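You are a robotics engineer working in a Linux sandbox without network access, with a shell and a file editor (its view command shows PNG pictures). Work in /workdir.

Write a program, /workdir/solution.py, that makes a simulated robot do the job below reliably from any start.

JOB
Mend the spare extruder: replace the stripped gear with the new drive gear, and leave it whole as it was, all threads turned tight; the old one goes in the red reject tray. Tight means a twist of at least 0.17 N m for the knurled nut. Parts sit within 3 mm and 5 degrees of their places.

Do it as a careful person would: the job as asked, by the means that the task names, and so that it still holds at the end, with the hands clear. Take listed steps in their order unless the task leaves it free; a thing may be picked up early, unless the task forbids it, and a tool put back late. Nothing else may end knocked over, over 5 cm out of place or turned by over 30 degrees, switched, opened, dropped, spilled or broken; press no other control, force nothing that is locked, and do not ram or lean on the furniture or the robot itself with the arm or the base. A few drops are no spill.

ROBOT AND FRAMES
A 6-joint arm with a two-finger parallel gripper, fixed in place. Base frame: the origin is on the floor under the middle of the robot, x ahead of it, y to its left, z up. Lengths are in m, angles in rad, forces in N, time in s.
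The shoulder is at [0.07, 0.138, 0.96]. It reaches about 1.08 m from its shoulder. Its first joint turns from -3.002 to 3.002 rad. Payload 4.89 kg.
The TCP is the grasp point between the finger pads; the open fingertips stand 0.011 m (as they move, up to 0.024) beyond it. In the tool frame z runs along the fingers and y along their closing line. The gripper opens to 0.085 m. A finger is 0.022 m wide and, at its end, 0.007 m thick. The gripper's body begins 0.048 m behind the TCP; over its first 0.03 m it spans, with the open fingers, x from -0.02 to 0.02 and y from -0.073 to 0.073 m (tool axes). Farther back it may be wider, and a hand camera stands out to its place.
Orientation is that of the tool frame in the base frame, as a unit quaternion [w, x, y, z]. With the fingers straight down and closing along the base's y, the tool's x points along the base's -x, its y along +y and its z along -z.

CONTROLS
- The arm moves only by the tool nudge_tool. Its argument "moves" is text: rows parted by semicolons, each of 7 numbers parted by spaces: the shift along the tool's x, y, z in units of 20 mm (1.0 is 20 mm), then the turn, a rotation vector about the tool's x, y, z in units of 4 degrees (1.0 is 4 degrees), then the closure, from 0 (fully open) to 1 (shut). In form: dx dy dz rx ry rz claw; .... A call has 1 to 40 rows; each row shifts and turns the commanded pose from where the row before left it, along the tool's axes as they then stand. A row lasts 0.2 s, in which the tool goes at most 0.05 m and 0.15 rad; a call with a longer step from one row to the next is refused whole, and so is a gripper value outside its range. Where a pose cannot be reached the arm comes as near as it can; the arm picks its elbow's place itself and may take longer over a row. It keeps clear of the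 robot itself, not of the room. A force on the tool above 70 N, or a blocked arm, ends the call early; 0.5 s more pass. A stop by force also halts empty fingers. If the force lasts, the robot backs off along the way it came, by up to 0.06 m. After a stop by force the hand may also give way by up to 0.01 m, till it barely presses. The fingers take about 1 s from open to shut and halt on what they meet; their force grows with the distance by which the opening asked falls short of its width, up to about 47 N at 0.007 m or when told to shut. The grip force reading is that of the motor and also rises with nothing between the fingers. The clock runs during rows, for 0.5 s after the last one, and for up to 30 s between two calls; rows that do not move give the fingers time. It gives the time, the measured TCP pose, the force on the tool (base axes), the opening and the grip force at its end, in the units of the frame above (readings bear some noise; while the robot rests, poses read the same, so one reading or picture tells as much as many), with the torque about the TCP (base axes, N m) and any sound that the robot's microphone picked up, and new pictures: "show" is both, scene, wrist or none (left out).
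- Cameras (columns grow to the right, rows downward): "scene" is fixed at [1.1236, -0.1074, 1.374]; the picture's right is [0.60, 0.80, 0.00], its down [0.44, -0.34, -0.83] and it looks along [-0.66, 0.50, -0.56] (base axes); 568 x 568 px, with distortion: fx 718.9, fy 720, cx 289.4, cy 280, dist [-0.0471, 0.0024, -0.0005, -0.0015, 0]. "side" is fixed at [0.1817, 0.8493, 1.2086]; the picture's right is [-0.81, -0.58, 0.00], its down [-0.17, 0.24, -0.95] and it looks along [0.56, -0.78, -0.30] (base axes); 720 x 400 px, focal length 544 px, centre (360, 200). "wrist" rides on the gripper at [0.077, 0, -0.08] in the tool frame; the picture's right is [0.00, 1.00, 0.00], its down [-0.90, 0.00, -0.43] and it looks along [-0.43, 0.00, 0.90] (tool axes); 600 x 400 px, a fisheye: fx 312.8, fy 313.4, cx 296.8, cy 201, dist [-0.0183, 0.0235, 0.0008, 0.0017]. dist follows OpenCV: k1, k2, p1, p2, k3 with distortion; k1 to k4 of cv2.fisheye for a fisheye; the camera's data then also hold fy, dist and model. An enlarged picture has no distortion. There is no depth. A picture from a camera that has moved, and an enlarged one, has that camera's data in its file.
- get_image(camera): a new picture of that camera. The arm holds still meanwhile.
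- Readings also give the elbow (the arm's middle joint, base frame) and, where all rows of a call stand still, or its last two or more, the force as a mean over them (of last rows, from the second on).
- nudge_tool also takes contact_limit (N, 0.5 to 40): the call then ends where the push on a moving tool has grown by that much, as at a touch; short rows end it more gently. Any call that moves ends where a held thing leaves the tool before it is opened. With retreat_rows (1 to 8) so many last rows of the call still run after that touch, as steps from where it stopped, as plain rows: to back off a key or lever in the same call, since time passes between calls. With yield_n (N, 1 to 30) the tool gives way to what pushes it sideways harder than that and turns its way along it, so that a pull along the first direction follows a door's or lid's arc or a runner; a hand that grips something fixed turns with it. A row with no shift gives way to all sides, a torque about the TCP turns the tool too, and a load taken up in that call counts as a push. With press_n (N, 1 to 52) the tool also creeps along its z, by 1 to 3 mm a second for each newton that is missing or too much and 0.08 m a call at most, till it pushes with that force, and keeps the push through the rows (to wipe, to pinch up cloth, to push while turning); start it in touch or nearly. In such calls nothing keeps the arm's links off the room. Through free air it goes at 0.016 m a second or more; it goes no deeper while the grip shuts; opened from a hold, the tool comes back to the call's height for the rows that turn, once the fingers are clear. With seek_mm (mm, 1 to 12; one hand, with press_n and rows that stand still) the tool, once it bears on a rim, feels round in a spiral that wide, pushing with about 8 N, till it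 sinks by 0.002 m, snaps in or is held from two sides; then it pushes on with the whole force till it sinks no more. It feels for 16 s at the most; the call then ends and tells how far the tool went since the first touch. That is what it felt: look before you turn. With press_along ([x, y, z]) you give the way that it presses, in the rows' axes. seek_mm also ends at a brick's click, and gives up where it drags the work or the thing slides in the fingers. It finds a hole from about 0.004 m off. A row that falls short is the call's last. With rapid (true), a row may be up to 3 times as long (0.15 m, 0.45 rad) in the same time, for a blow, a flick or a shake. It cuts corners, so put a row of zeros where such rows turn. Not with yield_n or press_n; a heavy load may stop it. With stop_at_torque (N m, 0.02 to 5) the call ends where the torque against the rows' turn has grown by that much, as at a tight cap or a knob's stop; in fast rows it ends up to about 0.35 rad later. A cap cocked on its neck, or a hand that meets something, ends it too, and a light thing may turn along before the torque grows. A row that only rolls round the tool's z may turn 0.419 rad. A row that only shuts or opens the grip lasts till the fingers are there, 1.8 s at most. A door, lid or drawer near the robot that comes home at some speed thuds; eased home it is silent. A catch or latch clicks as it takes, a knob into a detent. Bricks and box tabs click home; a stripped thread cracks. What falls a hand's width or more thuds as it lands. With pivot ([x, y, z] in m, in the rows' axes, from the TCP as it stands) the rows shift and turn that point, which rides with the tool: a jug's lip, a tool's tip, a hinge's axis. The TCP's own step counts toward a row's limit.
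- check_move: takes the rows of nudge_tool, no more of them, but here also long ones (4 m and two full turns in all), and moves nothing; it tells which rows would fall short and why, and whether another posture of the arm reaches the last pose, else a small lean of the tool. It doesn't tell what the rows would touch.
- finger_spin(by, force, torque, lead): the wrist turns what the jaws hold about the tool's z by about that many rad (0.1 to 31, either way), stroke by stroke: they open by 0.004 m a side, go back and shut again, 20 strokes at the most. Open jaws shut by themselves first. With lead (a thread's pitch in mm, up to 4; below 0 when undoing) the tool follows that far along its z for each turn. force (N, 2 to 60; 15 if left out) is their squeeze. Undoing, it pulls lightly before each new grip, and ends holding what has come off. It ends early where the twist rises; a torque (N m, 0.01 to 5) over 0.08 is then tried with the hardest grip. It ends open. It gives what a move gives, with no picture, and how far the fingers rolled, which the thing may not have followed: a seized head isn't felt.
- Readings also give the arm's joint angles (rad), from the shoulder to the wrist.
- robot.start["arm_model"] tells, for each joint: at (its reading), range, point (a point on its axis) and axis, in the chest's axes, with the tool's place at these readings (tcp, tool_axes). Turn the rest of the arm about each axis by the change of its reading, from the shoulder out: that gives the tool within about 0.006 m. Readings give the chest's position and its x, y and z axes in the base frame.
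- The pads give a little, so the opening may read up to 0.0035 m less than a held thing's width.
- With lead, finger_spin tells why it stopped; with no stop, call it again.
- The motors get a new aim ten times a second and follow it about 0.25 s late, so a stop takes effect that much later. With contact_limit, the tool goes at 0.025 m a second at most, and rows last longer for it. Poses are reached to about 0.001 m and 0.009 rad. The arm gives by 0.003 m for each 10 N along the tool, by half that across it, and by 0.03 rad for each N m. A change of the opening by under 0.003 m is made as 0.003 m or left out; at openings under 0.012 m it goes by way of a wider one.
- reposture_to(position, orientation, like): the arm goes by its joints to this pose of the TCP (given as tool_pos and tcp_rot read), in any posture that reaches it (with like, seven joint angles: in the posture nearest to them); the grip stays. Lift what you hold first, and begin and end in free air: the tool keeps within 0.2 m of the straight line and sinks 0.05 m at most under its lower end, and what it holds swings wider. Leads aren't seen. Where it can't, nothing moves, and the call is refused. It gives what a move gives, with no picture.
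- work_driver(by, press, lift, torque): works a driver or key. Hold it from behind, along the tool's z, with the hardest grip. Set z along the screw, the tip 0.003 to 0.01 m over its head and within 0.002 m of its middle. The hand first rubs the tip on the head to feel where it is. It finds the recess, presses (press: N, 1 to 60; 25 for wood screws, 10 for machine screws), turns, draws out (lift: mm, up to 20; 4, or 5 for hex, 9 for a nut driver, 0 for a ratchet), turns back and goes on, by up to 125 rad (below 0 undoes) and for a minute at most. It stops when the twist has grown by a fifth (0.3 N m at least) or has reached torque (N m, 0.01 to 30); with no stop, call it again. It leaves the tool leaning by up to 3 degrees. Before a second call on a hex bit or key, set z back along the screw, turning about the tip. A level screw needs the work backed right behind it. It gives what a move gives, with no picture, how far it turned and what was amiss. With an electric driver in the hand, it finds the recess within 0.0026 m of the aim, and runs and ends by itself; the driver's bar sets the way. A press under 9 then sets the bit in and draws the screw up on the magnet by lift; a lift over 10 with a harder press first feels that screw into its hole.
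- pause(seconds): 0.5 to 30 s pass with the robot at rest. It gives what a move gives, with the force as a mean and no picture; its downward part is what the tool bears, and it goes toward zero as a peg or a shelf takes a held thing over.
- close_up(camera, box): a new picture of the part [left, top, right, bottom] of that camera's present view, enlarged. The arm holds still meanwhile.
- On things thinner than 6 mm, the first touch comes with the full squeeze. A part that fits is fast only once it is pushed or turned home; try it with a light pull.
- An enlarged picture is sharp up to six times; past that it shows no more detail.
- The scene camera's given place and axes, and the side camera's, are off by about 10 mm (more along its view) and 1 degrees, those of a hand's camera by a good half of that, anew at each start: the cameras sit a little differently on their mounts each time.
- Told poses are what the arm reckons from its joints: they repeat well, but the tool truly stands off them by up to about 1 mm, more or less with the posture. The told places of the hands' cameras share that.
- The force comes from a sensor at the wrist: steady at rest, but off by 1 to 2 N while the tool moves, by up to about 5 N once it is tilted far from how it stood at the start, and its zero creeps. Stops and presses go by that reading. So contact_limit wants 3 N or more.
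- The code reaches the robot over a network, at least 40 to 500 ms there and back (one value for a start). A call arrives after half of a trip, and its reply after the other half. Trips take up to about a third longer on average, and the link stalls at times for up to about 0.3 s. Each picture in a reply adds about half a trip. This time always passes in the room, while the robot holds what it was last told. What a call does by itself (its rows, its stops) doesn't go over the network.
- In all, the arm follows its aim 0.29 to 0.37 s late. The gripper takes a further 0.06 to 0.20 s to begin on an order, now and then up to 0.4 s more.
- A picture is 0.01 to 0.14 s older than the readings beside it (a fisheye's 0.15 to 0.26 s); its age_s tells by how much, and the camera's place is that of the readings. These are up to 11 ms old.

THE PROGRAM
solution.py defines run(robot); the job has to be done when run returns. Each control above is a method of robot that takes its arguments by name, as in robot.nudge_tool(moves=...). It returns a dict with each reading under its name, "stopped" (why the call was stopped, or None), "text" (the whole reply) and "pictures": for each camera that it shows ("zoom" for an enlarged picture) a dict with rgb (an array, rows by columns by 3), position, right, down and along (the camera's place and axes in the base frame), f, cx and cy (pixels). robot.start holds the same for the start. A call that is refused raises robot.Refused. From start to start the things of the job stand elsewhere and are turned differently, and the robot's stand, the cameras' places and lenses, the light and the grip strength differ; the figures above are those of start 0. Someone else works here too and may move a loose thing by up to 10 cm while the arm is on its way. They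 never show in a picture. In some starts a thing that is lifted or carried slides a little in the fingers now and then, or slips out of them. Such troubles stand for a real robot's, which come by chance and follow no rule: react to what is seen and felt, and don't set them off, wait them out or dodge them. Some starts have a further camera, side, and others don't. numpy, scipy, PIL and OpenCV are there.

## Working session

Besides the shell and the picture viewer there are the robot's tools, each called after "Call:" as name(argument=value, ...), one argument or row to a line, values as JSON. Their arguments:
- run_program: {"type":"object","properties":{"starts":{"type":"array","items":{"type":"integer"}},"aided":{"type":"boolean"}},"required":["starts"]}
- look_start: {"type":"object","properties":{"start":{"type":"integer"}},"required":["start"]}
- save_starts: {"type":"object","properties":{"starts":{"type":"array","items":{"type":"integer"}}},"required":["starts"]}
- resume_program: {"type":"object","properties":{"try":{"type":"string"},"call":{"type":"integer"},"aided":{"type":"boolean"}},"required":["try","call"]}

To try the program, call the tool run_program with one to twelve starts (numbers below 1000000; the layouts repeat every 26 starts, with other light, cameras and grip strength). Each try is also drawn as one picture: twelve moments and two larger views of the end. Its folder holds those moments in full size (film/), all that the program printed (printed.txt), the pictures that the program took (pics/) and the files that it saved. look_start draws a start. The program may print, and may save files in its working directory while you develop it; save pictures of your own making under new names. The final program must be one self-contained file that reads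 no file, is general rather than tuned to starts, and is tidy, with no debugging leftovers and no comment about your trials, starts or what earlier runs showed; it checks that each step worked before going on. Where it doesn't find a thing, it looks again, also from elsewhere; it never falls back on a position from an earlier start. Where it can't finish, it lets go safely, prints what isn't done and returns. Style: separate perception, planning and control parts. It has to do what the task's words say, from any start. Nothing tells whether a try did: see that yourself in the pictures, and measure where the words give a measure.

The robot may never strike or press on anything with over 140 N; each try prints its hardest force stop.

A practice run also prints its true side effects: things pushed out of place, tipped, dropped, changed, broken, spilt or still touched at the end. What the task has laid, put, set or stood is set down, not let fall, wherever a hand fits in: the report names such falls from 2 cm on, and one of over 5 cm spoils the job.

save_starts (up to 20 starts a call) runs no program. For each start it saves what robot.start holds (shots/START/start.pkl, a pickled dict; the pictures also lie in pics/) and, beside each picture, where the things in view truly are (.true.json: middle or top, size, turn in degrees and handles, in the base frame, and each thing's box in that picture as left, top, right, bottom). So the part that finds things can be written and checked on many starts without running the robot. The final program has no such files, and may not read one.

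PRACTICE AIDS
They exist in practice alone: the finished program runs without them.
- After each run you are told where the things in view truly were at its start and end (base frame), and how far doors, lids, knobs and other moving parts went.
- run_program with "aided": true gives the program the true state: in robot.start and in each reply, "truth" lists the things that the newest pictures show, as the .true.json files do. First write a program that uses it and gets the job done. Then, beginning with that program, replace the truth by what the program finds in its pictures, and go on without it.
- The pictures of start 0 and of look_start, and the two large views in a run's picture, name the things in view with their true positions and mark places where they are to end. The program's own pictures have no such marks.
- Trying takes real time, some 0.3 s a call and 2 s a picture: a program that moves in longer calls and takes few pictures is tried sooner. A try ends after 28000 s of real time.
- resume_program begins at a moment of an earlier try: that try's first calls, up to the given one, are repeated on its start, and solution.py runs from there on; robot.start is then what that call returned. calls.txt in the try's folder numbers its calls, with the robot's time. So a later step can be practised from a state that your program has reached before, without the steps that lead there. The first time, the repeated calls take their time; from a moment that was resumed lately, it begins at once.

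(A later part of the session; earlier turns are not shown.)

```bash
cd /workdir && cat src/c_perception.py
```

```text
# ======================================================================================
# Perception
# ======================================================================================

FINGER_REACH = ([0, 0.017, 0.025, 0.042, 0.055, 0.068, 0.085],
                [0.0242, 0.0246, 0.0242, 0.0223, 0.0201, 0.0168, 0.0112])


def finger_reach(opening):
    """How far the fingertips stand beyond the TCP."""
    return float(np.interp(opening, *FINGER_REACH))


def finger_shape(opening):
    half, tip = opening / MM / 2, finger_reach(opening) / MM
    shape = Shape()
    for side in (1, -1):
        shape.solid(oblong(24, 9.5, 0, side * (half + 4)), tip - 40, tip + 1)
        shape.solid(oblong(24, 16, 0, side * (half + 12)), tip - 75, tip - 18)
    return shape


# Colours by the log ratios red/green (u) and green/blue (v), which shade hardly changes.
COLOURS = {
    "teal": lambda u, v: (u < -0.35) & (np.abs(v) < 0.3),
    "yellow": lambda u, v: (v > 0.65) & (u > 0) & (u < 0.45 * v),
    "orange": lambda u, v: (u > 0.45) & (v > 0.35) & (v < 2.2 * u),
    "red": lambda u, v: (u > 0.5) & (v < 0.2),
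}


class View:
    """One picture with its camera; `mount` corrects the told camera pose."""

    def __init__(self, picture, mount, tool=None, opening=0.0):
        self.rgb = picture["rgb"]
        self.size = np.array(self.rgb.shape[1::-1])
        self.told = Pose(np.array([picture[key] for key in ("right", "down", "along")]).T,
                         np.array(picture["position"]))
        self.pose = self.told @ mount
        self.focal = np.array([picture["f"], picture.get("fy", picture["f"])])
        self.centre = np.array([picture["cx"], picture["cy"]])
        self.fisheye = np.array(picture["dist"]) if picture.get("model") == "fisheye" else None
        self.tool = tool
        self.blockers = [(finger_shape(opening), tool)] if tool else []
        self.lab = cv2.cvtColor(self.rgb.astype(np.float32) / 255, cv2.COLOR_RGB2Lab)
        log = np.log(cv2.GaussianBlur(self.rgb.astype(np.float32), (0, 0), 1) + 8)
        self.chroma = log[..., :2] - log[..., 1:]
        self._slopes = {}

    def mask(self, colour):
        bright = self.lab[..., 0] > 8
        return (COLOURS[colour](self.chroma[..., 0], self.chroma[..., 1]) & bright).astype(np.uint8)

    def remount(self, mount):
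        self.pose = self.told @ mount

    def _bend(self, angle):
        return 1 + np.polyval([*self.fisheye[::-1], 0], angle ** 2)

    def project(self, points):
        local = self.pose.inv(points)
        if self.fisheye is None:
            return local[..., :2] / np.maximum(local[..., 2:], 1e-6) * self.focal + self.centre
        angle = np.arctan2(norm(local[..., :2]), local[..., 2])[..., None]
        return unit(local[..., :2]) * angle * self._bend(angle) * self.focal + self.centre

    def ray(self, pixels):
        flat = (pixels - self.centre) / self.focal
        if self.fisheye is not None:
            angle = bent = norm(flat)[..., None]
            for _ in range(4):
                angle = bent / self._bend(angle)
            flat = unit(flat) * np.tan(np.minimum(angle, 1.5))
        return unit(np.concatenate([flat, np.ones_like(flat[..., :1])], -1) @ self.pose.R.T)

    def on_plane(self, pixels, height):
        rays = self.ray(pixels)
        return self.pose.p + rays * ((height - self.pose.p[2]) / np.minimum(rays[..., 2:], -0.05))

    def inside(self, pixels, border=3):
        return ((pixels > border) & (pixels < self.size - 1 - border)).all(-1)

    def covered(self, shape, pose):
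        """The pixels inside a thing's outline."""
        outline = cv2.convexHull(self.project(pose(shape.skin)).astype(np.int32))
        return cv2.fillConvexPoly(np.zeros(self.rgb.shape[:2], np.uint8), outline, 1) > 0

    def changed(self, earlier):
        """The pixels that differ from those of an earlier picture from about the same place."""
        pixels = np.dstack(np.meshgrid(*map(np.arange, self.size)))
        pixels = earlier.project(self.pose.p + 0.4 * self.ray(pixels)).astype(np.float32)
        difference = self.lab - cv2.remap(earlier.lab, pixels, None, cv2.INTER_LINEAR)
        return ndimage.binary_opening(norm(cv2.GaussianBlur(difference, (0, 0), 1.2)) > 8, iterations=2)

    def hidden(self, points, others=()):
        hidden = np.zeros(len(points), bool)
        for shape, pose in [*self.blockers, *others]:
            hidden |= shape.hides(pose.inv(points), pose.inv(self.pose.p))
        return hidden

    def visible(self, shape, pose, others=()):
        """Points and tangents of the shape's edges that this picture should show."""
        points, tangents, normals1, normals2 = shape.edges.transpose(1, 0, 2)
        to_eye = unit(pose.inv(self.pose.p) - points)
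        a, b = (to_eye * normals1).sum(1), (to_eye * normals2).sum(1)
        facing = np.where(shape.outline_only, a * b < 0, np.maximum(a, b) > 0.1)
        points, tangents = pose(points[facing]), tangents[facing] @ pose.R.T
        shown = self.inside(self.project(points)) & ~self.hidden(points, [(shape, pose), *others])
        return points[shown], tangents[shown]

    def slopes(self, blur):
        """The colour gradient along columns and rows, at the nearest octave of blur (in pixels)."""
        blur = 2 ** int(np.clip(round(np.log2(blur)), 0, 3))
        if blur not in self._slopes:
            smooth = cv2.GaussianBlur(self.lab, (0, 0), blur)
            self._slopes[blur] = [cv2.Sobel(smooth, -1, *axis, scale=blur / 8) for axis in ((1, 0), (0, 1))]
        return self._slopes[blur]

    def _across_and_along(self, pixels, directions, blur):
        """Strength of the colour change across and along the given directions."""
        dx, dy = (cv2.remap(slope, pixels.astype(np.float32), None, cv2.INTER_LINEAR)
                  for slope in self.slopes(blur))
        tx, ty = directions[..., :1], directions[..., 1:]
        return norm(dx * ty - dy * tx), norm(dx * tx + dy * ty)

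    def _trace(self, points, tangents):
        pixels = self.project(points)
        scale = self.focal[0] / norm(points.mean(0) - self.pose.p)
        return pixels, unit(self.project(points + tangents * 1e-4) - pixels), scale

    def edges_near(self, points, tangents, reach):
        """For each edge point the nearest edge in the picture, as a plane through the eye.

        Gives the planes' normals, the points' distances from them and the edges' weights."""
        pixels, along, scale = self._trace(points, tangents)
        across = along[:, ::-1] * [1, -1]
        step = max(reach * scale / 8, 0.35)
        steps = np.arange(-9, 10)
        line = pixels[:, None] + (steps * step)[:, None] * across[:, None]
        strength, skew = self._across_and_along(line, along[:, None], step)
        before, here, after = strength[:, :-2], strength[:, 1:-1], strength[:, 2:]
        merit = np.maximum(here - skew[:, 1:-1], 0) * (here >= before) * (here >= after)
        best = (np.sqrt(merit) * np.exp(-0.5 * (steps[1:-1] / 6) ** 2)).argmax(1)
        a, b, c, merit = (values[np.arange(len(best)), best] for values in (before, here, after, merit))
        offset = steps[1:-1][best] + np.clip(0.5 * (a - c) / np.minimum(a - 2 * b + c, -1e-6), -1, 1)
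        hits = pixels + (offset * step)[:, None] * across
        normals = unit(np.cross(self.ray(hits), self.ray(hits + along)))
        return normals, ((points - self.pose.p) * normals).sum(1), merit / (merit + 1.0)

    def support(self, points, tangents, shifts, tolerance):
        """How well the picture bears out each of these edge points (-1 to 1), for each shift of them."""
        _, along, scale = self._trace(points, tangents)
        across, skew = self._across_and_along(self.project(points + shifts[:, None]), along, tolerance * scale)
        return (across - skew) / (across + skew + 1.0)

    def scores(self, points, tangents, shifts, tolerance, leeway=0.0):
        """How well the picture bears out these edges as a whole, for each shift. Parallel lines alone count for little."""
        support, along = self.support(points, tangents, shifts, tolerance), self._trace(points, tangents)[1]
        crosswise = (along @ np.linalg.eigh(along.T @ along)[1][:, 0]) ** 2
        return np.minimum(support.mean(1), leeway + support @ crosswise / (crosswise.sum() + 2))


@dataclass
class Patch:
    """A patch of colour, laid onto a level plane."""
    centre: np.ndarray
    yaw: float
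    length: float
    width: float
    eye: np.ndarray


def patches(view, mask, height):
    mask = cv2.morphologyEx(mask, cv2.MORPH_CLOSE, np.ones((3, 3), np.uint8))
    found = []
    for contour in cv2.findContours(mask, cv2.RETR_EXTERNAL, cv2.CHAIN_APPROX_NONE)[0]:
        if cv2.contourArea(contour) >= 30:
            flat = view.on_plane(contour[:, 0].astype(float), height)[:, :2]
            centre, (a, b), angle = cv2.minAreaRect((flat / MM).astype(np.float32))
            found.append(Patch(np.r_[np.array(centre) * MM, height], (angle + 90 * (b > a)) * DEG,
                               max(a, b) * MM, min(a, b) * MM, view.pose.p))
    return found


def companions(seed, seen, distance):
    """From each view's patches, the longest one near the seed."""
    nearby = ([patch for patch in found if norm(patch.centre - seed.centre) < distance] for found in seen)
    return [max(found, key=lambda patch: patch.length) for found in nearby if found]


def spot_extruder(views, bench):
    """Patches of the yellow cover over the teal plate, at most one a view, on which the views agree best."""
    def covers(view):
        plates = [p for p in patches(view, view.mask("teal"), bench + 57 * MM) if 0.04 < p.length < 0.22]
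        return [p for p in patches(view, view.mask("yellow"), bench + NUT_SEAT * MM) if 0.06 < p.length < 0.2
                and any(norm(p.centre - plate.centre) < 0.09 for plate in plates)]

    seen = [covers(view) for view in views]
    groups = [companions(seed, seen, 0.07) for seed in itertools.chain(*seen)]
    return max(groups, key=lambda group: sum(p.length ** 3 for p in group), default=[])


def twists(turns=(), shifts=()):
    """The motions open to a fit, as columns of (rotation vector, shift)."""
    return np.array([*(np.r_[axis, 0, 0, 0] for axis in turns), *(np.r_[0, 0, 0, axis] for axis in shifts)]).T


SEEN, SURE = 0.36, 0.5      # scores from which a pose is believed, and from which none better is sought
FREE = twists(np.eye(3), np.eye(3))
UPRIGHT = twists([UP], np.eye(3))
SLIDING = twists([UP], [EX, EY])


def fit(shape, pose, views, freedom, reaches, others=(), mount=None, mount_freedom=None):
    """Move the pose, and the camera's mount if given, till the shape's edges lie on the pictures'."""
    for reach in reaches:
        pivot, rows = pose(shape.middle), []
        for view in views:
            if mount:
                view.remount(mount)
            points, tangents = view.visible(shape, pose, others)
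            if len(points) < 10:
                continue
            normals, misses, weights = view.edges_near(points, tangents, reach * MM)
            slopes = np.c_[np.cross(points - pivot, normals), normals] @ freedom
            if mount:
                camera = np.c_[np.cross(points - view.pose.p, normals) @ view.pose.R, normals @ view.pose.R]
                slopes = np.c_[slopes, -camera @ mount_freedom]
            rows.append((slopes, misses, weights))
        if not rows:
            break
        slopes, misses, weights = (np.concatenate(column) for column in zip(*rows))
        damping = np.diag(1e-3 * (slopes ** 2).mean(0) + 1e-7)
        step = np.zeros(slopes.shape[1])
        for _ in range(5):
            trust = weights / (1 + ((misses + slopes @ step) / (0.3 * reach * MM)) ** 2) ** 2
            step = -np.linalg.solve(slopes.T @ (slopes * trust[:, None]) + damping, slopes.T @ (trust * misses))
        twist = freedom @ step[:freedom.shape[1]]
        pose = Pose(rot(twist[:3]), pivot + twist[3:]) @ pose.shifted(-pivot)
        if mount:
            twist = mount_freedom @ step[freedom.shape[1]:]
            mount = mount @ Pose(rot(twist[:3]), twist[3:])
    return (pose, mount) if mount else pose


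@dataclass(frozen=True, eq=False)
class Match:
    """A pose with its score in the worst view, and the evidence summed over all edges in all views."""
    pose: Pose
    score: float
    evidence: float


def judge(shape, pose, views, others=()):
    scores, evidence = [], 0.0
    for view in views:
        points, tangents = view.visible(shape, pose, others)
        scores.append(view.scores(points, tangents, np.zeros((1, 3)), 0.3 * MM, 0.2)[0] if len(points) >= 25 else 0)
        evidence += len(points) * (scores[-1] - 0.25)
    return Match(pose, min(scores), evidence)


def strongest(matches):
    return max(matches, key=lambda match: match.evidence)


def best_match(shape, guesses, shifts, tolerance, views, freedom, others=()):
    """Try each guess at each shift, fit the most promising ones, and give the best."""
    ranked = []
    for guess in guesses:
        total = np.zeros(len(shifts))
        for view in views:
            points, tangents = view.visible(shape, guess, others)
            if len(points) >= 25:
                few = np.linspace(0, len(points) - 1, min(len(points), 80)).astype(int)
                total += view.support(points[few], tangents[few], shifts, tolerance).mean(1)
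        ranked.append((total.max(), guess.shifted(shifts[total.argmax()])))
    ranked.sort(key=lambda entry: -entry[0])
    reaches = np.maximum(np.array([2, 1.5, 1, 0.7, 0.5, 0, 0]) * tolerance / MM, 0.7)
    return strongest(judge(shape, fit(shape, pose, views, freedom, reaches, others), views, others)
                     for _, pose in ranked[:6])


def spins(kind, pose, step=10 * DEG):
    """A round part's pose at each turn about its own axis that looks different."""
    return [pose @ level(yaw=a) for a in np.arange(0, kind.symmetry - 1e-6, step)] if kind.round else [pose]


def cube(half, step, half_z=None):
    def axis(extent):
        return np.arange(-round(extent / step), round(extent / step) + 1) * step
    return grid(axis(half), axis(half), axis(half if half_z is None else half_z))


def track(kind, pose, views, others):
    """Match a part that still rests about where it was."""
    return best_match(kind.shape, spins(kind, pose), cube(4 * MM, MM, 0), MM, views, SLIDING, others)


def attitudes(kind, roll, yaw):
    """The ways in which a part may lie at this tilt; a long one lies near the given yaw."""
    if kind.round:
        bearings = [0] if roll in (0, 180) else np.arange(0, 360, 45 if roll < 30 else 20) * DEG
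        return [pose for bearing in bearings
                for pose in spins(kind, level(yaw=bearing) @ Pose(rot(EX * roll * DEG), np.zeros(3)), 15 * DEG)]
    pitches = (0, 7, -7, 15, -15, 25, -25) if kind.jaws else (0,)
    return [Pose(rot(UP * (yaw + turn * DEG)) @ rot(EY * pitch * DEG) @ rot(EX * side * DEG), np.zeros(3))
            for turn in (0, 4, -4, 8, -8) for pitch in pitches for side in {roll % 360, -roll % 360}]
< truncated lines 312-332 >
....middle)
    guesses = [Pose(rot(y * tip), pivot) @ pose.shifted(-pivot)
               for tip in np.arange(-35, 36, 5) * DEG for pose in guesses]
    shifts = grid(*[np.arange(-10, 10.1, 2) * MM] * 2) @ [x, z]
    slid = best_match(kind.shape, guesses, shifts, 1.5 * MM, [view], twists([*spin, y], [x, y, z]))
    say('  in hand: firm', np.round(view.tool.R.T @ (firm.pose.p - expected.p) / MM, 2), '%.2f' % firm.score, 'slid', np.round(view.tool.R.T @ (slid.pose(kind.shape.middle) - pivot) / MM, 2), 'tip %.1f' % (np.cross(expected.R[:, 2], slid.pose.R[:, 2]) @ y / DEG), '%.2f' % slid.score)  #DEV
    # A nut is too small to show its distance well, so it counts as firm unless the picture speaks clearly against that.
    play, doubt = (1.2 * MM, 0.12) if kind is NUT else (0.7 * MM, 0.03)
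    return firm if abs((firm.pose.p - expected.p) @ x) < play and firm.score > slid.score - doubt else slid


def sure_from(kind, pose):
    """The score from which no better match is sought. A nut on its side mirrors the bench, so its edges are faint."""
    return SEEN if kind is NUT and abs(pose.R[2, 2]) < 0.7 else SURE


def has_colour(part, pose, view):
    """Whether the picture shows the part's colour at this pose; tells the two gears apart."""
    if part.shape is not GEAR.shape:
        return True
    inside = view.covered(part.shape, pose)
    return (view.mask("orange")[inside].sum() > 0.25 * inside.sum()) == (part.colour == "orange")


def assembly(frame):
    """The closed extruder's loose parts, as things that hide others."""
    nuts = [(NUT.shape, frame @ level([x * MM, 0, NUT_SEAT * MM])) for x in (-STUD_X, STUD_X)]
    return [(GEAR.shape, frame @ level(UP * GEAR_SEAT * MM)), *nuts,
            (COVER.shape, frame @ level(UP * COVER_SEAT * MM))]


def reconcile(views, places, frame, freedom, mount, mount_freedom):
    """The frame's pose and the camera's mount, given the place at which each view has the closed extruder."""
    # Each view sees it displaced by the mount's error, which turns with the hand.
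    rows = np.vstack([np.c_[freedom[3:], -view.pose.R @ mount_freedom[3:]] for view in views])
    motion, error = np.split(np.linalg.lstsq(rows, np.ravel(places - frame.p), rcond=None)[0], [freedom.shape[1]])
    frame, mount = frame.shifted(freedom[3:] @ motion), mount @ level(mount_freedom[3:] @ error)
    frame, mount = fit(FRAME.shape, frame, views, freedom, (4, 3, 3, 2, 2, 1.5, 1, 1), assembly(frame),
                       mount, mount_freedom)
    say('  calibrated', np.round(frame.p, 4), '%.2f' % (frame.yaw / DEG), np.round(rotvec(mount.R) / DEG, 2), np.round(mount.p / MM, 2), [round(float(judge(FRAME.shape, frame, [v], assembly(frame)).score), 2) for v in views])  #DEV
    if judge(FRAME.shape, frame, views, assembly(frame)).score < SURE:
        raise Trouble("the pictures of the extruder do not agree")
    return frame, mount


def calibrate(views, frame):
    """The frame's pose and the camera's mount, from views at several yaws. These leave the height uncertain."""
    cover = frame @ level(UP * COVER_SEAT * MM)
    shape = COVER.shape.carrying([(shape, cover.inv @ pose) for shape, pose in assembly(frame) if shape is NUT.shape])
    guesses = [cover @ level(yaw=turn * DEG) for turn in (0, 3, -3, 6, -6)]
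    seen = [best_match(shape, guesses, cube(0.024, 0.003), 2 * MM, [view], UPRIGHT).pose for view in views]
    frame = level(frame.p, np.angle(sum(np.exp(1j * pose.yaw) for pose in seen)))
    sideways = [EX, unit(np.cross(EX, views[0].told.R.T @ views[0].tool.R[:, 2]))]
    places = np.array([pose.p for pose in seen]) - UP * COVER_SEAT * MM
    return reconcile(views, places, frame, UPRIGHT, level(), twists(np.eye(3), sideways))


def triangulate(sightings):
    """The point nearest to the lines of sight of patches seen from several places; whole patches count most."""
    across = [(np.eye(3) - np.outer(*[unit(p.centre - p.eye)] * 2)) * p.length ** 6 for p in sightings]
    return np.linalg.solve(sum(across), sum(a @ p.eye for a, p in zip(across, sightings)))


class Bench:
    """The bench top: where it is bare, and how high the unnamed things on it may stand."""
    CELL, HALF, LAYER, LAYERS = 0.005, 0.55, 0.01, 27
    BOARD_SIZE, BOARD_HEIGHT, PEG_HEIGHT = 0.11, 0.009, 0.03

    def __init__(self, views, centre):
        self.z = centre[2]
        self.origin = centre[:2] - self.HALF
        steps = np.arange(0, 2 * self.HALF, self.CELL)
        self.cells = (self.origin + grid(steps, steps)).reshape(len(steps), len(steps), 2)
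        self.wood = self._wood_colour(views, centre)
        masks = [ndimage.binary_erosion(self.wood_mask(view)) for view in views]
        votes = np.array([self._from_above(view, mask, 0) for view, mask in zip(views, masks)])
        wooden = ndimage.binary_opening(np.nansum(votes, 0) > 0.45 * np.isfinite(votes).sum(0), iterations=2)
        pieces, _ = ndimage.label(wooden)
        wooden = pieces == np.bincount(pieces[wooden]).argmax()
        hull = cv2.convexHull(cv2.findNonZero(wooden.astype(np.uint8)))
        self.extent = cv2.fillConvexPoly(np.zeros(wooden.shape, np.uint8), hull, 1) > 0
        self.ground = self._parts_board(views, wooden)
        self.bare = wooden & (self.ground == 0)
        self.heights = np.maximum(self._clutter(views, masks), self.ground)

    @staticmethod
    def _wood_colour(views, centre):
        samples = []
        for view in views:
            pixels = view.project(centre + cube(0.2, 0.01, 0))
            columns, rows = pixels[view.inside(pixels)].astype(int).T
            samples.append(view.chroma[rows, columns])
        samples = np.vstack(samples)
        return np.median(samples[((samples > 0.04) & (samples < 0.5)).all(1)], 0)

    def wood_mask(self, view):
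        u, v = np.moveaxis(view.chroma - self.wood, -1, 0)
        like = (u + v > -0.17) & (u + v < 0.45) & (np.abs(u - v) < 0.17) & (view.lab[..., 0] > 25)
        return ndimage.binary_opening(like, iterations=2)

    def _from_above(self, view, image, height):
        """An image of a view, laid out on the cells at some height over the bench; NaN where unseen."""
        pixels = view.project(np.dstack([self.cells, np.full(self.cells.shape[:2], self.z + height)]))
        values = cv2.remap(image.astype(np.float32), pixels.astype(np.float32), None, cv2.INTER_NEAREST)
        return np.where(view.inside(pixels), values, np.nan)

    def _clutter(self, views, masks):
        """Heights of what stands on the bench or hangs over it. Whatever lies before bare wood is empty."""
        def voxels(images):
            return np.array([[self._from_above(view, image, layer * self.LAYER) for layer in range(self.LAYERS)]
                             for view, image in zip(views, images)])

        filled = ~(voxels(masks) > 0).any(0)
        standing = ndimage.grey_opening(np.cumprod(filled, 0).sum(0), 2)
        vivid = voxels([ndimage.binary_closing((norm(view.chroma) > 0.6) & (norm(view.chroma - self.wood) > 0.6)
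                                               & (view.lab[..., 0] > 4), iterations=3) for view in views])
        coloured = filled & ((vivid > 0).sum(0) >= np.maximum(2, np.isfinite(vivid).sum(0) / 2))
        hanging = ndimage.binary_opening(coloured, np.ones((2, 5, 5))) * np.arange(1, self.LAYERS + 1)[:, None, None]
        layers = np.maximum(standing * ndimage.binary_erosion(self.extent, iterations=4), hanging.max(0))
        return ndimage.grey_dilation(layers, 5) * self.LAYER

    def _parts_board(self, views, wooden):
        """Heights of the square board with its peg, whose wood is paler and yellower than the bench's on all four sides."""
        lab = [[self._from_above(view, view.lab[..., i], self.BOARD_HEIGHT) for view in views] for i in range(3)]
        light, a, b = np.ma.median(np.ma.masked_invalid(lab), 1).filled(0)
        hue = np.arctan2(b, a)
        pale_wood = (light > np.median(light[wooden])) & (b > 0.5 * np.median(b[wooden]))
        yellower = (np.clip(hue - np.median(hue[wooden]), 0, 0.25) * pale_wood).astype(np.float32)
        half, best = self.BOARD_SIZE / 2, (0.03, np.zeros(wooden.shape))
        for yaw in np.arange(0, 90, 5) * DEG:
            axes = rot(UP * yaw)[:2, :2]
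            x, y = (cube(0.1, self.CELL, 0)[:, :2] @ axes).T.reshape(2, 41, 41)
            strips = [(np.abs(u - half - 0.01) < 0.01) & (np.abs(v) < half) for u, v in ((x, y), (-x, y), (y, x), (-y, x))]
            inside, *sides = (cv2.filter2D(yellower, -1, area / area.sum())
                              for area in (np.maximum(np.abs(x), np.abs(y)) < half, *strips))
            contrast = (inside - (np.max(sides, 0) + np.mean(sides, 0)) / 2) * self.extent
            if contrast.max() > best[0]:
                apart = np.abs((self.cells - self.cells.reshape(-1, 2)[contrast.argmax()]) @ axes).max(-1)
                best = contrast.max(), np.select([apart < 0.008, apart < half + 0.002], [self.PEG_HEIGHT, self.BOARD_HEIGHT])
        say('  board contrast %.3f' % best[0])  #DEV
        return best[1]

    def read(self, layer, points):
        index = np.clip(((points[..., :2] - self.origin) / self.CELL).round().astype(int), 0, len(layer) - 1)
        return layer[index[..., 0], index[..., 1]]

    def under(self, points, margin):
        """The cells under the outline of these points, widened by the margin."""
        corners = ((points[:, :2] - self.origin) / self.CELL).round().astype(np.int32)
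        inside = cv2.fillConvexPoly(np.zeros(self.bare.shape, np.uint8), cv2.convexHull(corners[:, ::-1].copy()), 1)
        return ndimage.distance_transform_edt(inside == 0) * self.CELL <= margin

    def explain(self, part):
        """Leave a thing that has been recognised to its own, exact shape."""
        skin = part.pose(part.shape.skin)
        under = self.under(skin, 0.025)
        self.heights[under] = self.ground[under]
        self.bare |= self.under(skin, 0.012) & self.extent & (self.ground == 0)


def apart(places, count):
    """The first few of these (point, yaw) places that do not lie on each other."""
    kept = []
    for point, yaw in places:
        if all(norm(point - other) > 0.02 for other, _ in kept):
            kept.append((point, yaw))
        if len(kept) == count:
            break
    return kept


def sightings(part, views, near, bench):
    """Points, each with a yaw, at which wide views agree on a patch of the part's colour; the likeliest first."""
    size = 0.144 if part.kind is FRAME else np.ptp(part.shape.skin[:, 0])
    lowest = bench.z + (0.057 if part.kind is FRAME else part.shape.middle[2])
    masks = [view.mask(part.colour) for view in views]
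    options = []
    for rise in np.arange(0, 0.1, 0.01) if part.kind.jaws else [0]:
        seen = [[patch for patch in patches(view, mask, lowest + rise) if 0.5 * size < patch.length < 1.7 * size
                 and bench.read(bench.extent, patch.centre)] for view, mask in zip(views, masks)]
        for seed in itertools.chain(*seen):
            group = companions(seed, seen, 0.04)
            centre = np.average([patch.centre for patch in group], 0, [patch.length ** 6 for patch in group])
            cost = (0.5 * norm((centre - near)[:2]) + 0.3 * rise + 3 * abs(seed.length - size) + 0.15 / len(group)
                    + 6 * np.mean([norm(patch.centre - centre) for patch in group]))
            options.append((cost, (centre, seed.yaw)))
    return apart((place for _, place in sorted(options, key=lambda entry: entry[0])), 3)


def likeliest(points, merits, others, count):
    """The few points of most merit, each with a yaw, that are not where one of the other small parts is."""
    for shape, pose in others:
        if shape in (NUT.shape, GEAR.shape):
            merits = np.where(norm(points - pose(shape.middle)) < 0.8 * shape.radius, -np.inf, merits)
    return apart(((point, 0.0) for point in points[np.argsort(-merits)]), count)


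def scan(kind, views, floor, others):
    """Points over the floor points at which the views show the edges of a round part."""
    centre, best, middles = floor.mean(0), np.full(len(floor), -np.inf), floor.copy()
    for attitude in (pose for roll in kind.rolls for pose in attitudes(kind, roll, 0)[::1 + 2 * (roll % 180 > 0)]):
        pose = attitude.shifted(centre - attitude(kind.shape.middle) * [1, 1, 0] - UP * attitude(kind.shape.skin)[:, 2].min())
        total = np.zeros(len(floor))
        for view in views:
            points, tangents = view.visible(kind.shape, pose)
            if len(points):
                few = np.linspace(0, len(points) - 1, 50).astype(int)
                total += view.scores(points[few], tangents[few], floor - centre, 1.5 * MM)
        better = total > best
        best[better], middles[better] = total[better], floor[better] + pose(kind.shape.middle) - centre
    return likeliest(middles, best, others, 3)


def newcomers(kind, views, earlier, floor, others):
    """Points over the floor points at which the views differ from earlier ones by a spot of a round part's size."""
    middles, votes = floor + UP * 0.01, []
    for view, before in zip(views, earlier):
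        changed = view.changed(before).astype(np.float32)
        radius = view.focal[0] * kind.shape.radius / (view.pose.p[2] - floor[:, 2].min())
        spots = ndimage.gaussian_filter(changed, 0.5 * radius) - ndimage.gaussian_filter(changed, 1.5 * radius)
        pixels = view.project(middles)
        shown = view.inside(pixels) & ~view.hidden(middles, others)
        votes.append(np.where(shown, ndimage.map_coordinates(spots, pixels.T[::-1], order=1), np.nan))
    return likeliest(middles, np.nansum(votes, 0) / (np.isfinite(votes).sum(0) + 1), others, 5)


class Camera:
    """Takes the hand camera's pictures."""

    def __init__(self, robot, hand):
        self.robot, self.hand = robot, hand
        self.mount = level()
        first = View(robot.start["pictures"]["wrist"], self.mount)
        self.on_tool, self.lens = hand.measured.pose.inv @ first.told, first

    def _view(self, picture, of_load=False):
        view = View(picture, self.mount, self.hand.measured.pose, self.hand.opening)
        if self.hand.load and not of_load:
            view.blockers.append((self.hand.load.shape, view.tool @ self.hand.hold))
        return view

    def wide(self):
        return self._view(self.robot.get_image(camera="wrist")["pictures"]["wrist"])

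    def close(self, point, radius, of_load=False):
        self.lens.pose = self.hand.measured.pose @ self.on_tool @ self.mount
        half = self.lens.focal[0] * np.arctan(radius / norm(point - self.lens.pose.p))
        half = np.clip(half, 50, self.lens.size.min() / 2 - 1)
        centre = np.clip(self.lens.project(point), half, self.lens.size - half)
        box = [int(value) for value in (*(centre - half), *(centre + half))]
        return self._view(self.robot.close_up(camera="wrist", box=box)["pictures"]["zoom"], of_load)
```

```bash
cd /workdir && cat src/a_geometry.py
```

```text
"""Mend the spare extruder: swap its stripped gear for the new one and close it up again.

The file has five parts: geometry (poses and the parts' shapes), perception (pictures to poses),
planning (grasps, places and paths), control (guarded motions) and the job itself.
Lengths are in metres, except in the shape definitions, which are in millimetres.
"""
import copy
import functools
import itertools
import re
from dataclasses import dataclass, field, replace

import cv2
import numpy as np
from scipy import ndimage
from scipy.spatial.transform import Rotation

MM = 1e-3
DEG = np.pi / 180
EX, EY, UP = np.eye(3)


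class Trouble(Exception):
    """A step did not work."""


class Dropped(Trouble):
    """The held part left the fingers."""


class Bumped(Trouble):
    """The hand met something where none was expected."""


# ======================================================================================
# Geometry
# ======================================================================================

def rot(vector):
    return Rotation.from_rotvec(np.array(vector, float)).as_matrix()


def rotvec(matrix):
    return Rotation.from_matrix(matrix).as_rotvec()


def norm(vectors):
    return np.linalg.norm(vectors, axis=-1)


def unit(vectors):
    return vectors / np.maximum(norm(vectors), 1e-12)[..., None]


def heading(angle):
    return np.array([np.cos(angle), np.sin(angle), 0.0])


def wrap(angle, period=2 * np.pi):
    return (angle + period / 2) % period - period / 2


def grid(*axes):
    return np.stack(np.meshgrid(*axes, indexing="ij"), -1).reshape(-1, len(axes))


@dataclass(frozen=True, eq=False)
class Pose:
    """A rigid transform; calling it maps points."""
    R: np.ndarray
    p: np.ndarray

    def __matmul__(self, other):
        return Pose(self.R @ other.R, self.R @ other.p + self.p)

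    def __call__(self, points):
        return np.asarray(points) @ self.R.T + self.p

    def shifted(self, shift):
        return Pose(self.R, self.p + shift)

    @property
    def inv(self):
        return Pose(self.R.T, -self.R.T @ self.p)

    @property
    def yaw(self):
        return np.arctan2(self.R[1, 0], self.R[0, 0])

    @property
    def tilt(self):
        return np.arccos(np.clip(self.R[2, 2], -1, 1))


def level(position=(0, 0, 0), yaw=0.0):
    return Pose(rot(UP * yaw), np.array(position, float))


def circle(radius, x=0.0, y=0.0, lobes=0, depth=0.0):
    count = 6 * lobes or int(np.clip(radius * 4, 16, 60))
    angle = np.arange(count) * 2 * np.pi / count
    radius = radius - depth * (1 - np.cos(lobes * angle)) / 2
    return np.c_[x + radius * np.cos(angle), y + radius * np.sin(angle)]


def oblong(length, width, x=0.0, y=0.0):
    return np.array([[1, 1], [-1, 1], [-1, -1], [1, -1]]) * [length / 2, width / 2] + [x, y]


def side_normals(outline):
    along = np.roll(outline, -1, 0) - outline
    return unit(np.c_[along[:, 1], -along[:, 0], np.zeros(len(along))])


class Shape:
    """A rigid thing as edge samples to match with pictures, and convex solids that hide or collide."""

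    def __init__(self, spacing=2.5):
        self.spacing = spacing
        self.edges = np.zeros((0, 4, 3))        # point, tangent and the two faces' normals
        self.outline_only = np.zeros(0, bool)   # a seam of a round wall shows only as its silhouette
        self.solids = []
        self.skin = np.zeros((0, 3))            # points along the solids' edges

    def _edge(self, start, end, normal1, normal2, outline_only=False):
        count = max(1, round(norm(end - start) / self.spacing))
        rows = [[(start + t * (end - start)) * MM, unit(end - start), normal1, normal2]
                for t in (np.arange(count) + 0.5) / count]
        self.edges = np.concatenate([self.edges, rows])
        self.outline_only = np.r_[self.outline_only, [outline_only] * count]

    def rim(self, outline, z, facing=1, wall=False):
        """The edge of a flat face that looks up (facing 1) or down (-1)."""
        for a, b, normal in zip(outline, np.roll(outline, -1, 0), side_normals(outline)):
            self._edge(np.r_[a, z], np.r_[b, z], UP * facing, normal if wall else UP * facing)
        return self

    def wall(self, outline, bottom, top):
        """The upright edges of a wall."""
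        normals = side_normals(outline)
        for corner, left, right in zip(outline, normals, np.roll(normals, 1, 0)):
            self._edge(np.r_[corner, bottom], np.r_[corner, top], left, right, len(outline) > 4)
        return self

    def solid(self, outline, bottom, top):
        outline = outline[::max(1, len(outline) // 12)]
        normals = side_normals(outline)
        offsets = np.r_[(normals[:, :2] * outline).sum(1), top, -bottom]
        self.solids.append((np.vstack([normals, UP, -UP]), offsets * MM))
        ring = np.vstack([np.linspace(a, b, int(norm(b - a) / 12) + 1, endpoint=False)
                          for a, b in zip(outline, np.roll(outline, -1, 0))])
        for z in np.linspace(bottom, top, int((top - bottom) / 20) + 2):
            self.skin = np.vstack([self.skin, np.c_[ring, np.full(len(ring), z)] * MM])
        return self

    def prism(self, outline, bottom, top, foot=True):
        self.rim(outline, top, wall=True)
        if foot:
            self.rim(outline, bottom, -1, wall=True)
        return self.wall(outline, bottom, top).solid(outline, bottom, top)

    def carrying(self, riders):
        """A copy that also has the solids of the (shape, pose) riders."""
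        whole = copy.copy(self)
        whole.solids = self.solids + [(normals @ pose.R.T, offsets + normals @ pose.R.T @ pose.p)
                                      for shape, pose in riders for normals, offsets in shape.solids]
        return whole

    def middle(self):
        return (self.skin.min(0) + self.skin.max(0)) / 2

    def radius(self):
        return norm(self.skin - self.middle).max()

    def hides(self, points, eye):
        """Which points cannot be seen from the eye (all in this shape's frame)."""
        hidden = np.zeros(len(points), bool)
        for normals, offsets in self.solids:
            gap, rate = offsets - 0.5 * MM - points @ normals.T, (eye - points) @ normals.T
            crossing = gap / np.where(np.abs(rate) < 1e-12, 1e-12, rate)
            enter = np.where(rate <= -1e-12, crossing, 0).max(1, initial=0)
            leave = np.where(rate > -1e-12, crossing, 1).min(1, initial=1)
            hidden |= enter < leave
        return hidden

    def depth(self, points):
        """How deep each point lies inside; negative outside."""
        return np.max([(offsets - points @ normals.T).min(-1) for normals, offsets in self.solids], 0)


# The assembly's frame has its origin on the bench under the shaft, with x along the studs (mm).
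GEAR_SEAT, COVER_SEAT, NUT_SEAT, NUT_HEIGHT = 60, 82, 89, 14
SHAFT_TIP, STUD_TIP, STUD_X = 87.3, 97.2, 60
TRAY_FLOOR = 4
THREAD_PITCH = 1 * MM
TOOTH_PITCH = 2 * np.pi / 26


def frame_shape():
    """The extruder without its loose parts; hot end and pinion are allowed for on either side."""
    shape = Shape(4).prism(oblong(170, 110), 0, 9.8).prism(oblong(143.8, 61.7), 51.5, 57)
    shape.solid(oblong(130, 46), 10, 51.5).solid(oblong(24, 136), 24, 48)
    shape.rim(circle(6.95), GEAR_SEAT).rim(circle(2.85), SHAFT_TIP).solid(circle(4), 57, SHAFT_TIP - 1)
    for side in (1, -1):
        shape.prism(circle(7, side * STUD_X), 57, COVER_SEAT, foot=False)
        shape.rim(circle(2, side * STUD_X), STUD_TIP).solid(circle(3, side * STUD_X), COVER_SEAT, STUD_TIP - 1)
        shape.solid(circle(8.5, side * 36), 57, 77)
    return shape


def cover_shape():
    shape = Shape(3).prism(oblong(144.1, 28), 0.2, 6.9)
    for x, radius in ((-STUD_X, 3.3), (0, 4.5), (STUD_X, 3.3)):
        shape.rim(circle(radius, x), 7).rim(circle(radius, x), 0, -1)
    for x in (-25, 25):
        shape.prism(oblong(25.4, 15.6, x), 7, 16.5, foot=False)
    return shape


def nut_shape():
    top, knurl = (circle(radius, lobes=12, depth=0.8) for radius in (11.57, 12))
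    shape = Shape(2).rim(top, NUT_HEIGHT, wall=True).rim(knurl, 4.4, -1, wall=True)
    shape.rim(circle(4.3), NUT_HEIGHT).rim(circle(4.3), 0, -1).rim(circle(7), 0, -1, wall=True)
    shape.wall(circle(11.85), 4.4, NUT_HEIGHT - 0.4).wall(circle(7), 0, 4)
    return shape.solid(circle(11.4), 4.3, NUT_HEIGHT).solid(circle(7), 0, 4.3)


def gear_shape():
    shape = Shape(2.5).prism(circle(9), 10, 20.6, foot=False).rim(circle(4.35), 20.6).rim(circle(4.35), 0, -1)
    for z, facing in ((10, 1), (0, -1)):
        shape.rim(circle(23.8), z, facing)
        for angle in np.arange(6) * 60 * DEG:
            shape.rim(circle(4.15, *16 * heading(angle)[:2]), z, facing)
    return shape.solid(circle(23.8), 0, 10).solid(circle(27.7), 0.5, 7)


def tray_shape():
    shape = Shape(4).rim(oblong(119.4, 109.6), 24).rim(oblong(114.5, 104.2), 24)
    shape.solid(oblong(119, 109), 0, TRAY_FLOOR)
    for side in (1, -1):
        shape.solid(oblong(3, 109, side * 58.5), 0, 23.5).solid(oblong(119, 3, 0, side * 53.5), 0, 23.5)
    return shape


@dataclass(frozen=True)
class Jaw:
    """A way to pinch a part (mm, in its frame): where, along which axis, and how far up the pads."""
    point: tuple
    axis: tuple
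    width: float
    depth: float
    cost: float = 0.0


@dataclass(frozen=True, eq=False)
class Kind:
    shape: Shape
    symmetry: float         # the turn about its z after which it looks the same
    rolls: tuple = (0,)     # the tilts, in degrees, at which it can come to rest
    jaws: tuple = ()
    scrap: bool = False     # may end either way up

    @property
    def round(self):
        return self.symmetry < np.pi


FRAME = Kind(frame_shape(), np.pi)
TRAY = Kind(tray_shape(), np.pi)
NUT = Kind(nut_shape(), 30 * DEG, (0, 180, 90, 35), (Jaw((0, 0, 9), (0, 1, 0), 24, 4),))
GEAR = Kind(gear_shape(), 60 * DEG, (0, 180, 18, 150, 90, 40),
            (Jaw((0, 0, 15.5), (0, 1, 0), 18, 4.5), Jaw((0, 0, 5), (0, 1, 0), 55, 4, 0.03)))
COVER = Kind(cover_shape(), np.pi, (0, 180, 90, 122, 30, 60, 150), (
    Jaw((0, 0, 3.5), (0, 1, 0), 28, 2.6),
    *(jaw for x in (25, -25) for jaw in (
        Jaw((x, 0, 3.5), (0, 1, 0), 28, 2.6, 0.03),
        Jaw((x, 0, 12), (1, 0, 0), 25.4, 3.5, 0.09),
        Jaw((2 * x, 0, 3.5), (0, 1, 0), 28, 2.6, 0.2),
        Jaw((x, 0, 8.5), (0, 0, 1), 17, 2, 0.1),
        *(Jaw((x, 11.5 * side, 3.5), (0, 0, 1), 7, 2, 0.2) for side in (1, -1)),
        *(Jaw((x, 3.1 * side, 8.3), (0, 0.53 * side, -0.848), 25.6, 7.2, 0.2) for side in (1, -1))))))


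@dataclass(eq=False)
class Part:
    name: str
    kind: Kind
    colour: str = None      # none for bare metal
    seat: Pose = None       # its place on the extruder's frame
    pin: float = 0.0        # how far above the seat the shaft or stud that takes it ends
    last: Pose = None       # where it was last known to be
    there: bool = False     # false while it is held or lost
    misses: list = field(default_factory=list)      # the widths of the grips that have failed since it was last held

    @property
    def pose(self):
        return self.last if self.there else None

    @pose.setter
    def pose(self, pose):
        self.last, self.there = pose or self.last, pose is not None

    @property
    def shape(self):
        return self.kind.shape

    @property
    def middle(self):
        return self.pose(self.shape.middle)
```

```bash
cd /workdir && sed -n 305,338p src/c_perception.py; cat off.py; cat x_drop.py x_dnut.py; cat lg.sh
```

```text
    if kind.round:
        bearings = [0] if roll in (0, 180) else np.arange(0, 360, 45 if roll < 30 else 20) * DEG
        return [pose for bearing in bearings
                for pose in spins(kind, level(yaw=bearing) @ Pose(rot(EX * roll * DEG), np.zeros(3)), 15 * DEG)]
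    pitches = (0, 7, -7, 15, -15, 25, -25) if kind.jaws else (0,)
    return [Pose(rot(UP * (yaw + turn * DEG)) @ rot(EY * pitch * DEG) @ rot(EX * side * DEG), np.zeros(3))
            for turn in (0, 4, -4, 8, -8) for pitch in pitches for side in {roll % 360, -roll % 360}]


def locate(kind, near, yaw, views, others):
    """Match a part that lies anyhow, with its middle near the given point."""
    matches = []
    for roll in kind.rolls:
        guesses = [pose.shifted(near - pose(kind.shape.middle)) for pose in attitudes(kind, roll, yaw)]
        matches.append(best_match(kind.shape, guesses, cube(12 * MM, 3 * MM), 2 * MM, views, FREE, others))
        say('    roll', roll, 'tilt %.0f' % (matches[-1].pose.tilt / DEG), '%.2f %.0f' % (matches[-1].score, matches[-1].evidence))  #DEV
        if len(matches) >= 2 and strongest(matches).score > SURE:
            break
    return strongest(matches)


def locate_in_hand(kind, expected, view):
    """Match a held part, which may have slid or tipped between the pads."""
    x, y, z = view.tool.R.T
    spin = [expected.R[:, 2]] if kind.round else []
    guesses = spins(kind, expected)
    firm = best_match(kind.shape, guesses, np.zeros((1, 3)), 0.7 * MM, [view], twists(spin, [x, y]))
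    pivot = expected(kind.shape.middle)
    guesses = [Pose(rot(y * tip), pivot) @ pose.shifted(-pivot)
               for tip in np.arange(-35, 36, 5) * DEG for pose in guesses]
    shifts = grid(*[np.arange(-10, 10.1, 2) * MM] * 2) @ [x, z]
    slid = best_match(kind.shape, guesses, shifts, 1.5 * MM, [view], twists([*spin, y], [x, y, z]))
    say('  in hand: firm', np.round(view.tool.R.T @ (firm.pose.p - expected.p) / MM, 2), '%.2f' % firm.score, 'slid', np.round(view.tool.R.T @ (slid.pose(kind.shape.middle) - pivot) / MM, 2), 'tip %.1f' % (np.cross(expected.R[:, 2], slid.pose.R[:, 2]) @ y / DEG), '%.2f' % slid.score)  #DEV
    # A nut is too small to show its distance well, so it counts as firm unless the picture speaks clearly against that.
"""offline helpers"""
import pickle, glob, sys, time, os
import lib
from lib import *
lib.say = lambda *a, **k: None
import builtins; print = builtins.print
def toolpose(t):
    w,x,y,z=t['tcp_rot']; return Pose(Rotation.from_quat([x,y,z,w]).as_matrix(), np.array(t['tool_pos']))
def load(run, mount=None):
    """call number -> View"""
    V=pickle.load(open(f'{run}/views.pkl','rb')); files=sorted((f for f in glob.glob(f'{run}/pics/*.png') if not os.path.basename(f).startswith('000')),key=lambda f:int(os.path.basename(f).split('_')[0]))
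    assert len(files)==len(V),(len(files),len(V))
    class D(dict):
        def __missing__(s,k):
            i=[v['call'] for v in V].index(k); v=V[i]
            pic=dict(v['pic'],rgb=np.ascontiguousarray(cv2.imread(files[i])[...,::-1]))
            s[k]=View(pic,mount or level(),toolpose(v['tool']),v['tool']['gripper_width']); s[k].truth=v['truth']; return s[k]
    d=D(); d.calls=[v['call'] for v in V]; d.cams=[v['cam'] for v in V]; return d
def state(run):
    st=pickle.load(open(f'{run}/state.pkl','rb')); b=Bench.__new__(Bench); b.__dict__=st['bench']
    return Pose(*st['mount']), {k:Pose(*v) for k,v in st['poses'].items()}, b
def overlay(view,shape,pose,others=(),text=''):
    im=np.ascontiguousarray(view.rgb).copy(); X,Tn=view.visible(shape,pose,others)
    if len(X)>3:
        N,res,w=view.edges_near(X,Tn,0.8*MM)
        for u,rr,gg in zip(view.project(X),res,w): cv2.circle(im,tuple(int(k) for k in np.round(u*16)),20,(0,255,0) if abs(rr)<0.3*MM and gg>0.4 else (255,0,255),-1,cv2.LINE_AA,4)
    cv2.putText(im,text,(5,22),0,0.7,(0,0,255),2); return im
def sheet(ims,cols,h,out='v/m.png'):
    ims=[cv2.resize(i,(int(i.shape[1]*h/i.shape[0]),h),interpolation=cv2.INTER_AREA) for i in ims]; w=max(i.shape[1] for i in ims)
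    rows=(len(ims)+cols-1)//cols; S=np.zeros((rows*h,cols*w,3),np.uint8)
    for k,i in enumerate(ims): S[k//cols*h:k//cols*h+h,k%cols*w:k%cols*w+i.shape[1]]=i
    cv2.imwrite(out,S[...,::-1])
def truth(view,name):
    return [t for t in view.truth if t['name']==name]
TRIES = 4
_INJ = {'part': None, 'frac': 0.0}
_follow = Hand.follow
def _follow_drop(self, path, step):
    if self.load is not None and self.load is _INJ['part'] and norm(path[-1].p - self.aim.p) > 0.06:
        _INJ['part'] = None
        for w in path: self.to(w, step).wait(1)
        k = max(1, int(len(self.rows) * _INJ['frac'])); rows = self.rows[:k + 1]
        claw = 1 - (self.opening + 0.012) / FULL_OPENING
        self.rows = [(a, b, r[:6] + [claw if i >= len(rows) - 2 else r[6]]) for i, (a, b, r) in enumerate(rows)]
        self.aim = rows[-1][1]; self.claw = claw
        try: self.wait(3).run()
        except Dropped: pass
        self.jaws(0).run(); self.aim = self.measured
        raise Dropped('injected at %.2f' % _INJ['frac'])
    return _follow(self, path, step)
Hand.follow = _follow_drop
_steps = Job.steps
def _arm(self, part, frac):
    _INJ.update(part=part, frac=frac)
TRIES = 7
def _carry(self, part):
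    if not part.pose: self.find(part)
    self.fetch(part)
    self.over_seat(part, self.hand.aim.yaw)
    self.lay_aside(part)
def steps(self):
    S0 = _steps(self); rng = np.random.default_rng(int(self.robot.start['pictures']['wrist']['rgb'].sum()))
    n1, n2 = self.nuts
    S = S0[:4] + [('arm', _arm, self, n1, rng.uniform(0.05, 0.6)), S0[4], ('arm', _arm, self, n2, rng.uniform(0.05, 0.6)), S0[5]]
    for n in (n1, n2, n1, n2):
        S += [('arm', _arm, self, n, rng.uniform(0.4, 1.0)), ('carry the ' + n.name, _carry, self, n)]
    return S
Job.steps = steps
#!/bin/bash
# lg.sh run from to [all]
awk -F'[][ ]' -v a=$2 -v b=$3 '$2>=a && $2<=b' runs/$1/log.txt | { if [ -z "$4" ]; then grep -v '     run '; else cat; fi; } | sed -E 's/stopped in row ([0-9]+): the force on the tool changed.*/STOP force r\1/; s/stopped in row ([0-9]+): the torque.*/STOP torque r\1/; s/contact_limit/cl/; s/stop_at_torque/st/; s/knurled //; s/  +/ /g' | cut -c1-200
```

```bash
cd /workdir && ./lg.sh 042_start133 384 402 all; cat runs/042_start133/printed.txt | tail -20
```

```text
[384 839.2] confirm first nut [-1.1 -1.5 0. ] 0.58 true-seen [1.5 1.7 1.7] tilt 90 yaw -34.0
[384 839.2] grasp first nut w 0.024 cost 0.28 lean 29 yaw -124 
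[385 841.9] run 8 {'cl': 8} 841.9 [0.8022, 0.2663, 0.8453] e [ 0.1 0.4 -0.8] yaw -123.6 F [-1.4, 0.7, 0.2] Tz 0.1 w 0.0346 0.0 
[386 843.5] run 2 843.5 [0.8022, 0.2663, 0.8456] e [ 0.1 0.4 -0.5] yaw -123.6 F [-1.2, 1.0, 1.3] Tz 0.11 w 0.0236 45.6 
[387 845.2] run 5 {'cl': 12} 845.2 [0.8022, 0.2662, 0.8611] e [ 0.1 0.3 -1. ] yaw -123.6 F [-1.1, 1.1, -0.5] Tz 0.09 w 0.0236 45.7 
[388 845.2] in hand: firm [-0.17 0.08 -0. ] 0.67 slid [ 1.7 0.03 -2.4 ] tip -1.1 0.73 
[388 845.2] hold first nut 0.67 true-seen [1.6 1.9 1.1] tilt 90 yaw -34.0
[389 848.9] run 11 848.9 [0.7893, 0.2543, 0.8652] e [0.3 0.2 0.2] yaw -136.0 F [1.7, -0.1, 1.2] Tz 0.03 w 0.0236 45.4 
[390 850.7] run 5 {'cl': 6.0} 850.7 [0.7858, 0.2516, 0.8657] e [-0.3 0.2 -0.2] yaw -138.7 F [1.4, -1.0, 0.8] Tz 0.11 w 0.0236 45.9 
[391 850.7] in hand: firm [ 0.45 -0.34 0.02] 0.62 slid [ 2.34 -0.5 -2.56] tip -1.2 0.70 
[391 850.7] hold first nut 0.62 true-seen [ 0.2 -0.9 3.3] tilt 6 yaw -115.0
[392 853.4] run 7 {'cl': 5} 853.4 [0.7856, 0.2514, 0.8475] e [-0.5 0.4 -0. ] yaw -138.7 F [1.8, -1.1, 2.0] Tz 0.15 w 0.0236 46.3 
[393 856.1] run 17 {'cl': 4} 856.1 [0.7858, 0.2514, 0.8421] e [-0.3 0.4 10.6] yaw -138.7 F [1.7, -0.6, 2.6] Tz 0.1 w 0.0236 46.0 STOP force r11
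[393 856.1] laid first nut height -1.4 
[394 857.9] run 3 857.9 [0.7858, 0.2514, 0.8421] e [-0.3 0.4 0. ] yaw -138.7 F [1.2, -0.9, 1.5] Tz 0.11 w 0.0334 0.1 
[395 859.9] run 6 859.9 [0.767, 0.2351, 0.859] e [-0.6 0.3 -0.3] yaw -138.7 F [2.2, -0.2, 1.4] Tz 0.09 w 0.0334 0.1 
[396 861.7] run 1 861.7 [0.7671, 0.2351, 0.859] e [-0.5 0.3 -0.3] yaw -138.7 F [2.4, -0.2, 1.5] Tz 0.11 w 0.0851 0.0 
[397 866.4] run 19 866.4 [0.7958, 0.2605, 0.8955] e [ 0. -0.2 -0. ] yaw -78.8 F [-0.6, 0.4, 0.6] Tz -0.03 w 0.0851 0.2 
[398 868.4] run 6 {'cl': 6.0} 868.4 [0.7958, 0.2606, 0.88] e [ 0. -0.1 -0.5] yaw -78.8 F [-0.2, 0.5, 0.2] Tz -0.02 w 0.0851 0.1 
[400 871.4] run 10 {'cl': 6.0} 871.4 [0.7957, 0.2606, 0.881] e [-0.1 -0.1 0.5] yaw -18.6 F [-0.7, -0.3, 0.7] Tz -0.01 w 0.0851 0.1 
[401 871.4] roll 0 tilt 0 0.77 135 
[401 871.4] roll 180 tilt 175 0.47 76 
[401 871.4] find first nut [0.796 0.261 0.825] [0.7943 0.2595 0.8199] tilt 0.1 0.77 true-seen [ 0.5 -0.6 0.1] tilt 0 yaw -116.0
[402 873.6] run 1 873.6 [0.7957, 0.2607, 0.881] e [-0.1 0. 0.5] yaw -18.4 F [-0.6, 0.2, 0.6] Tz -0.03 w 0.0346 0.0 
[90] While trying to take off the first knurled nut: injected at 0.31
[215] While trying to take off the second knurled nut: injected at 0.35
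[335] While trying to carry the first knurled nut: injected at 0.84
[433] While trying to carry the second knurled nut: injected at 0.42
[487] While trying to carry the first knurled nut: injected at 0.61
[571] While trying to carry the first knurled nut: the first knurled nut was not found
[650] While trying to carry the first knurled nut: the first knurled nut was not found
[733] While trying to carry the first knurled nut: the first knurled nut was not found
[815] While trying to carry the first knurled nut: the first knurled nut was not found
[899] While trying to carry the first knurled nut: the first knurled nut was not found
[982] While trying to carry the first knurled nut: the first knurled nut was not found
[985] Not done: carry the first knurled nut; arm; carry the second knurled nut
```

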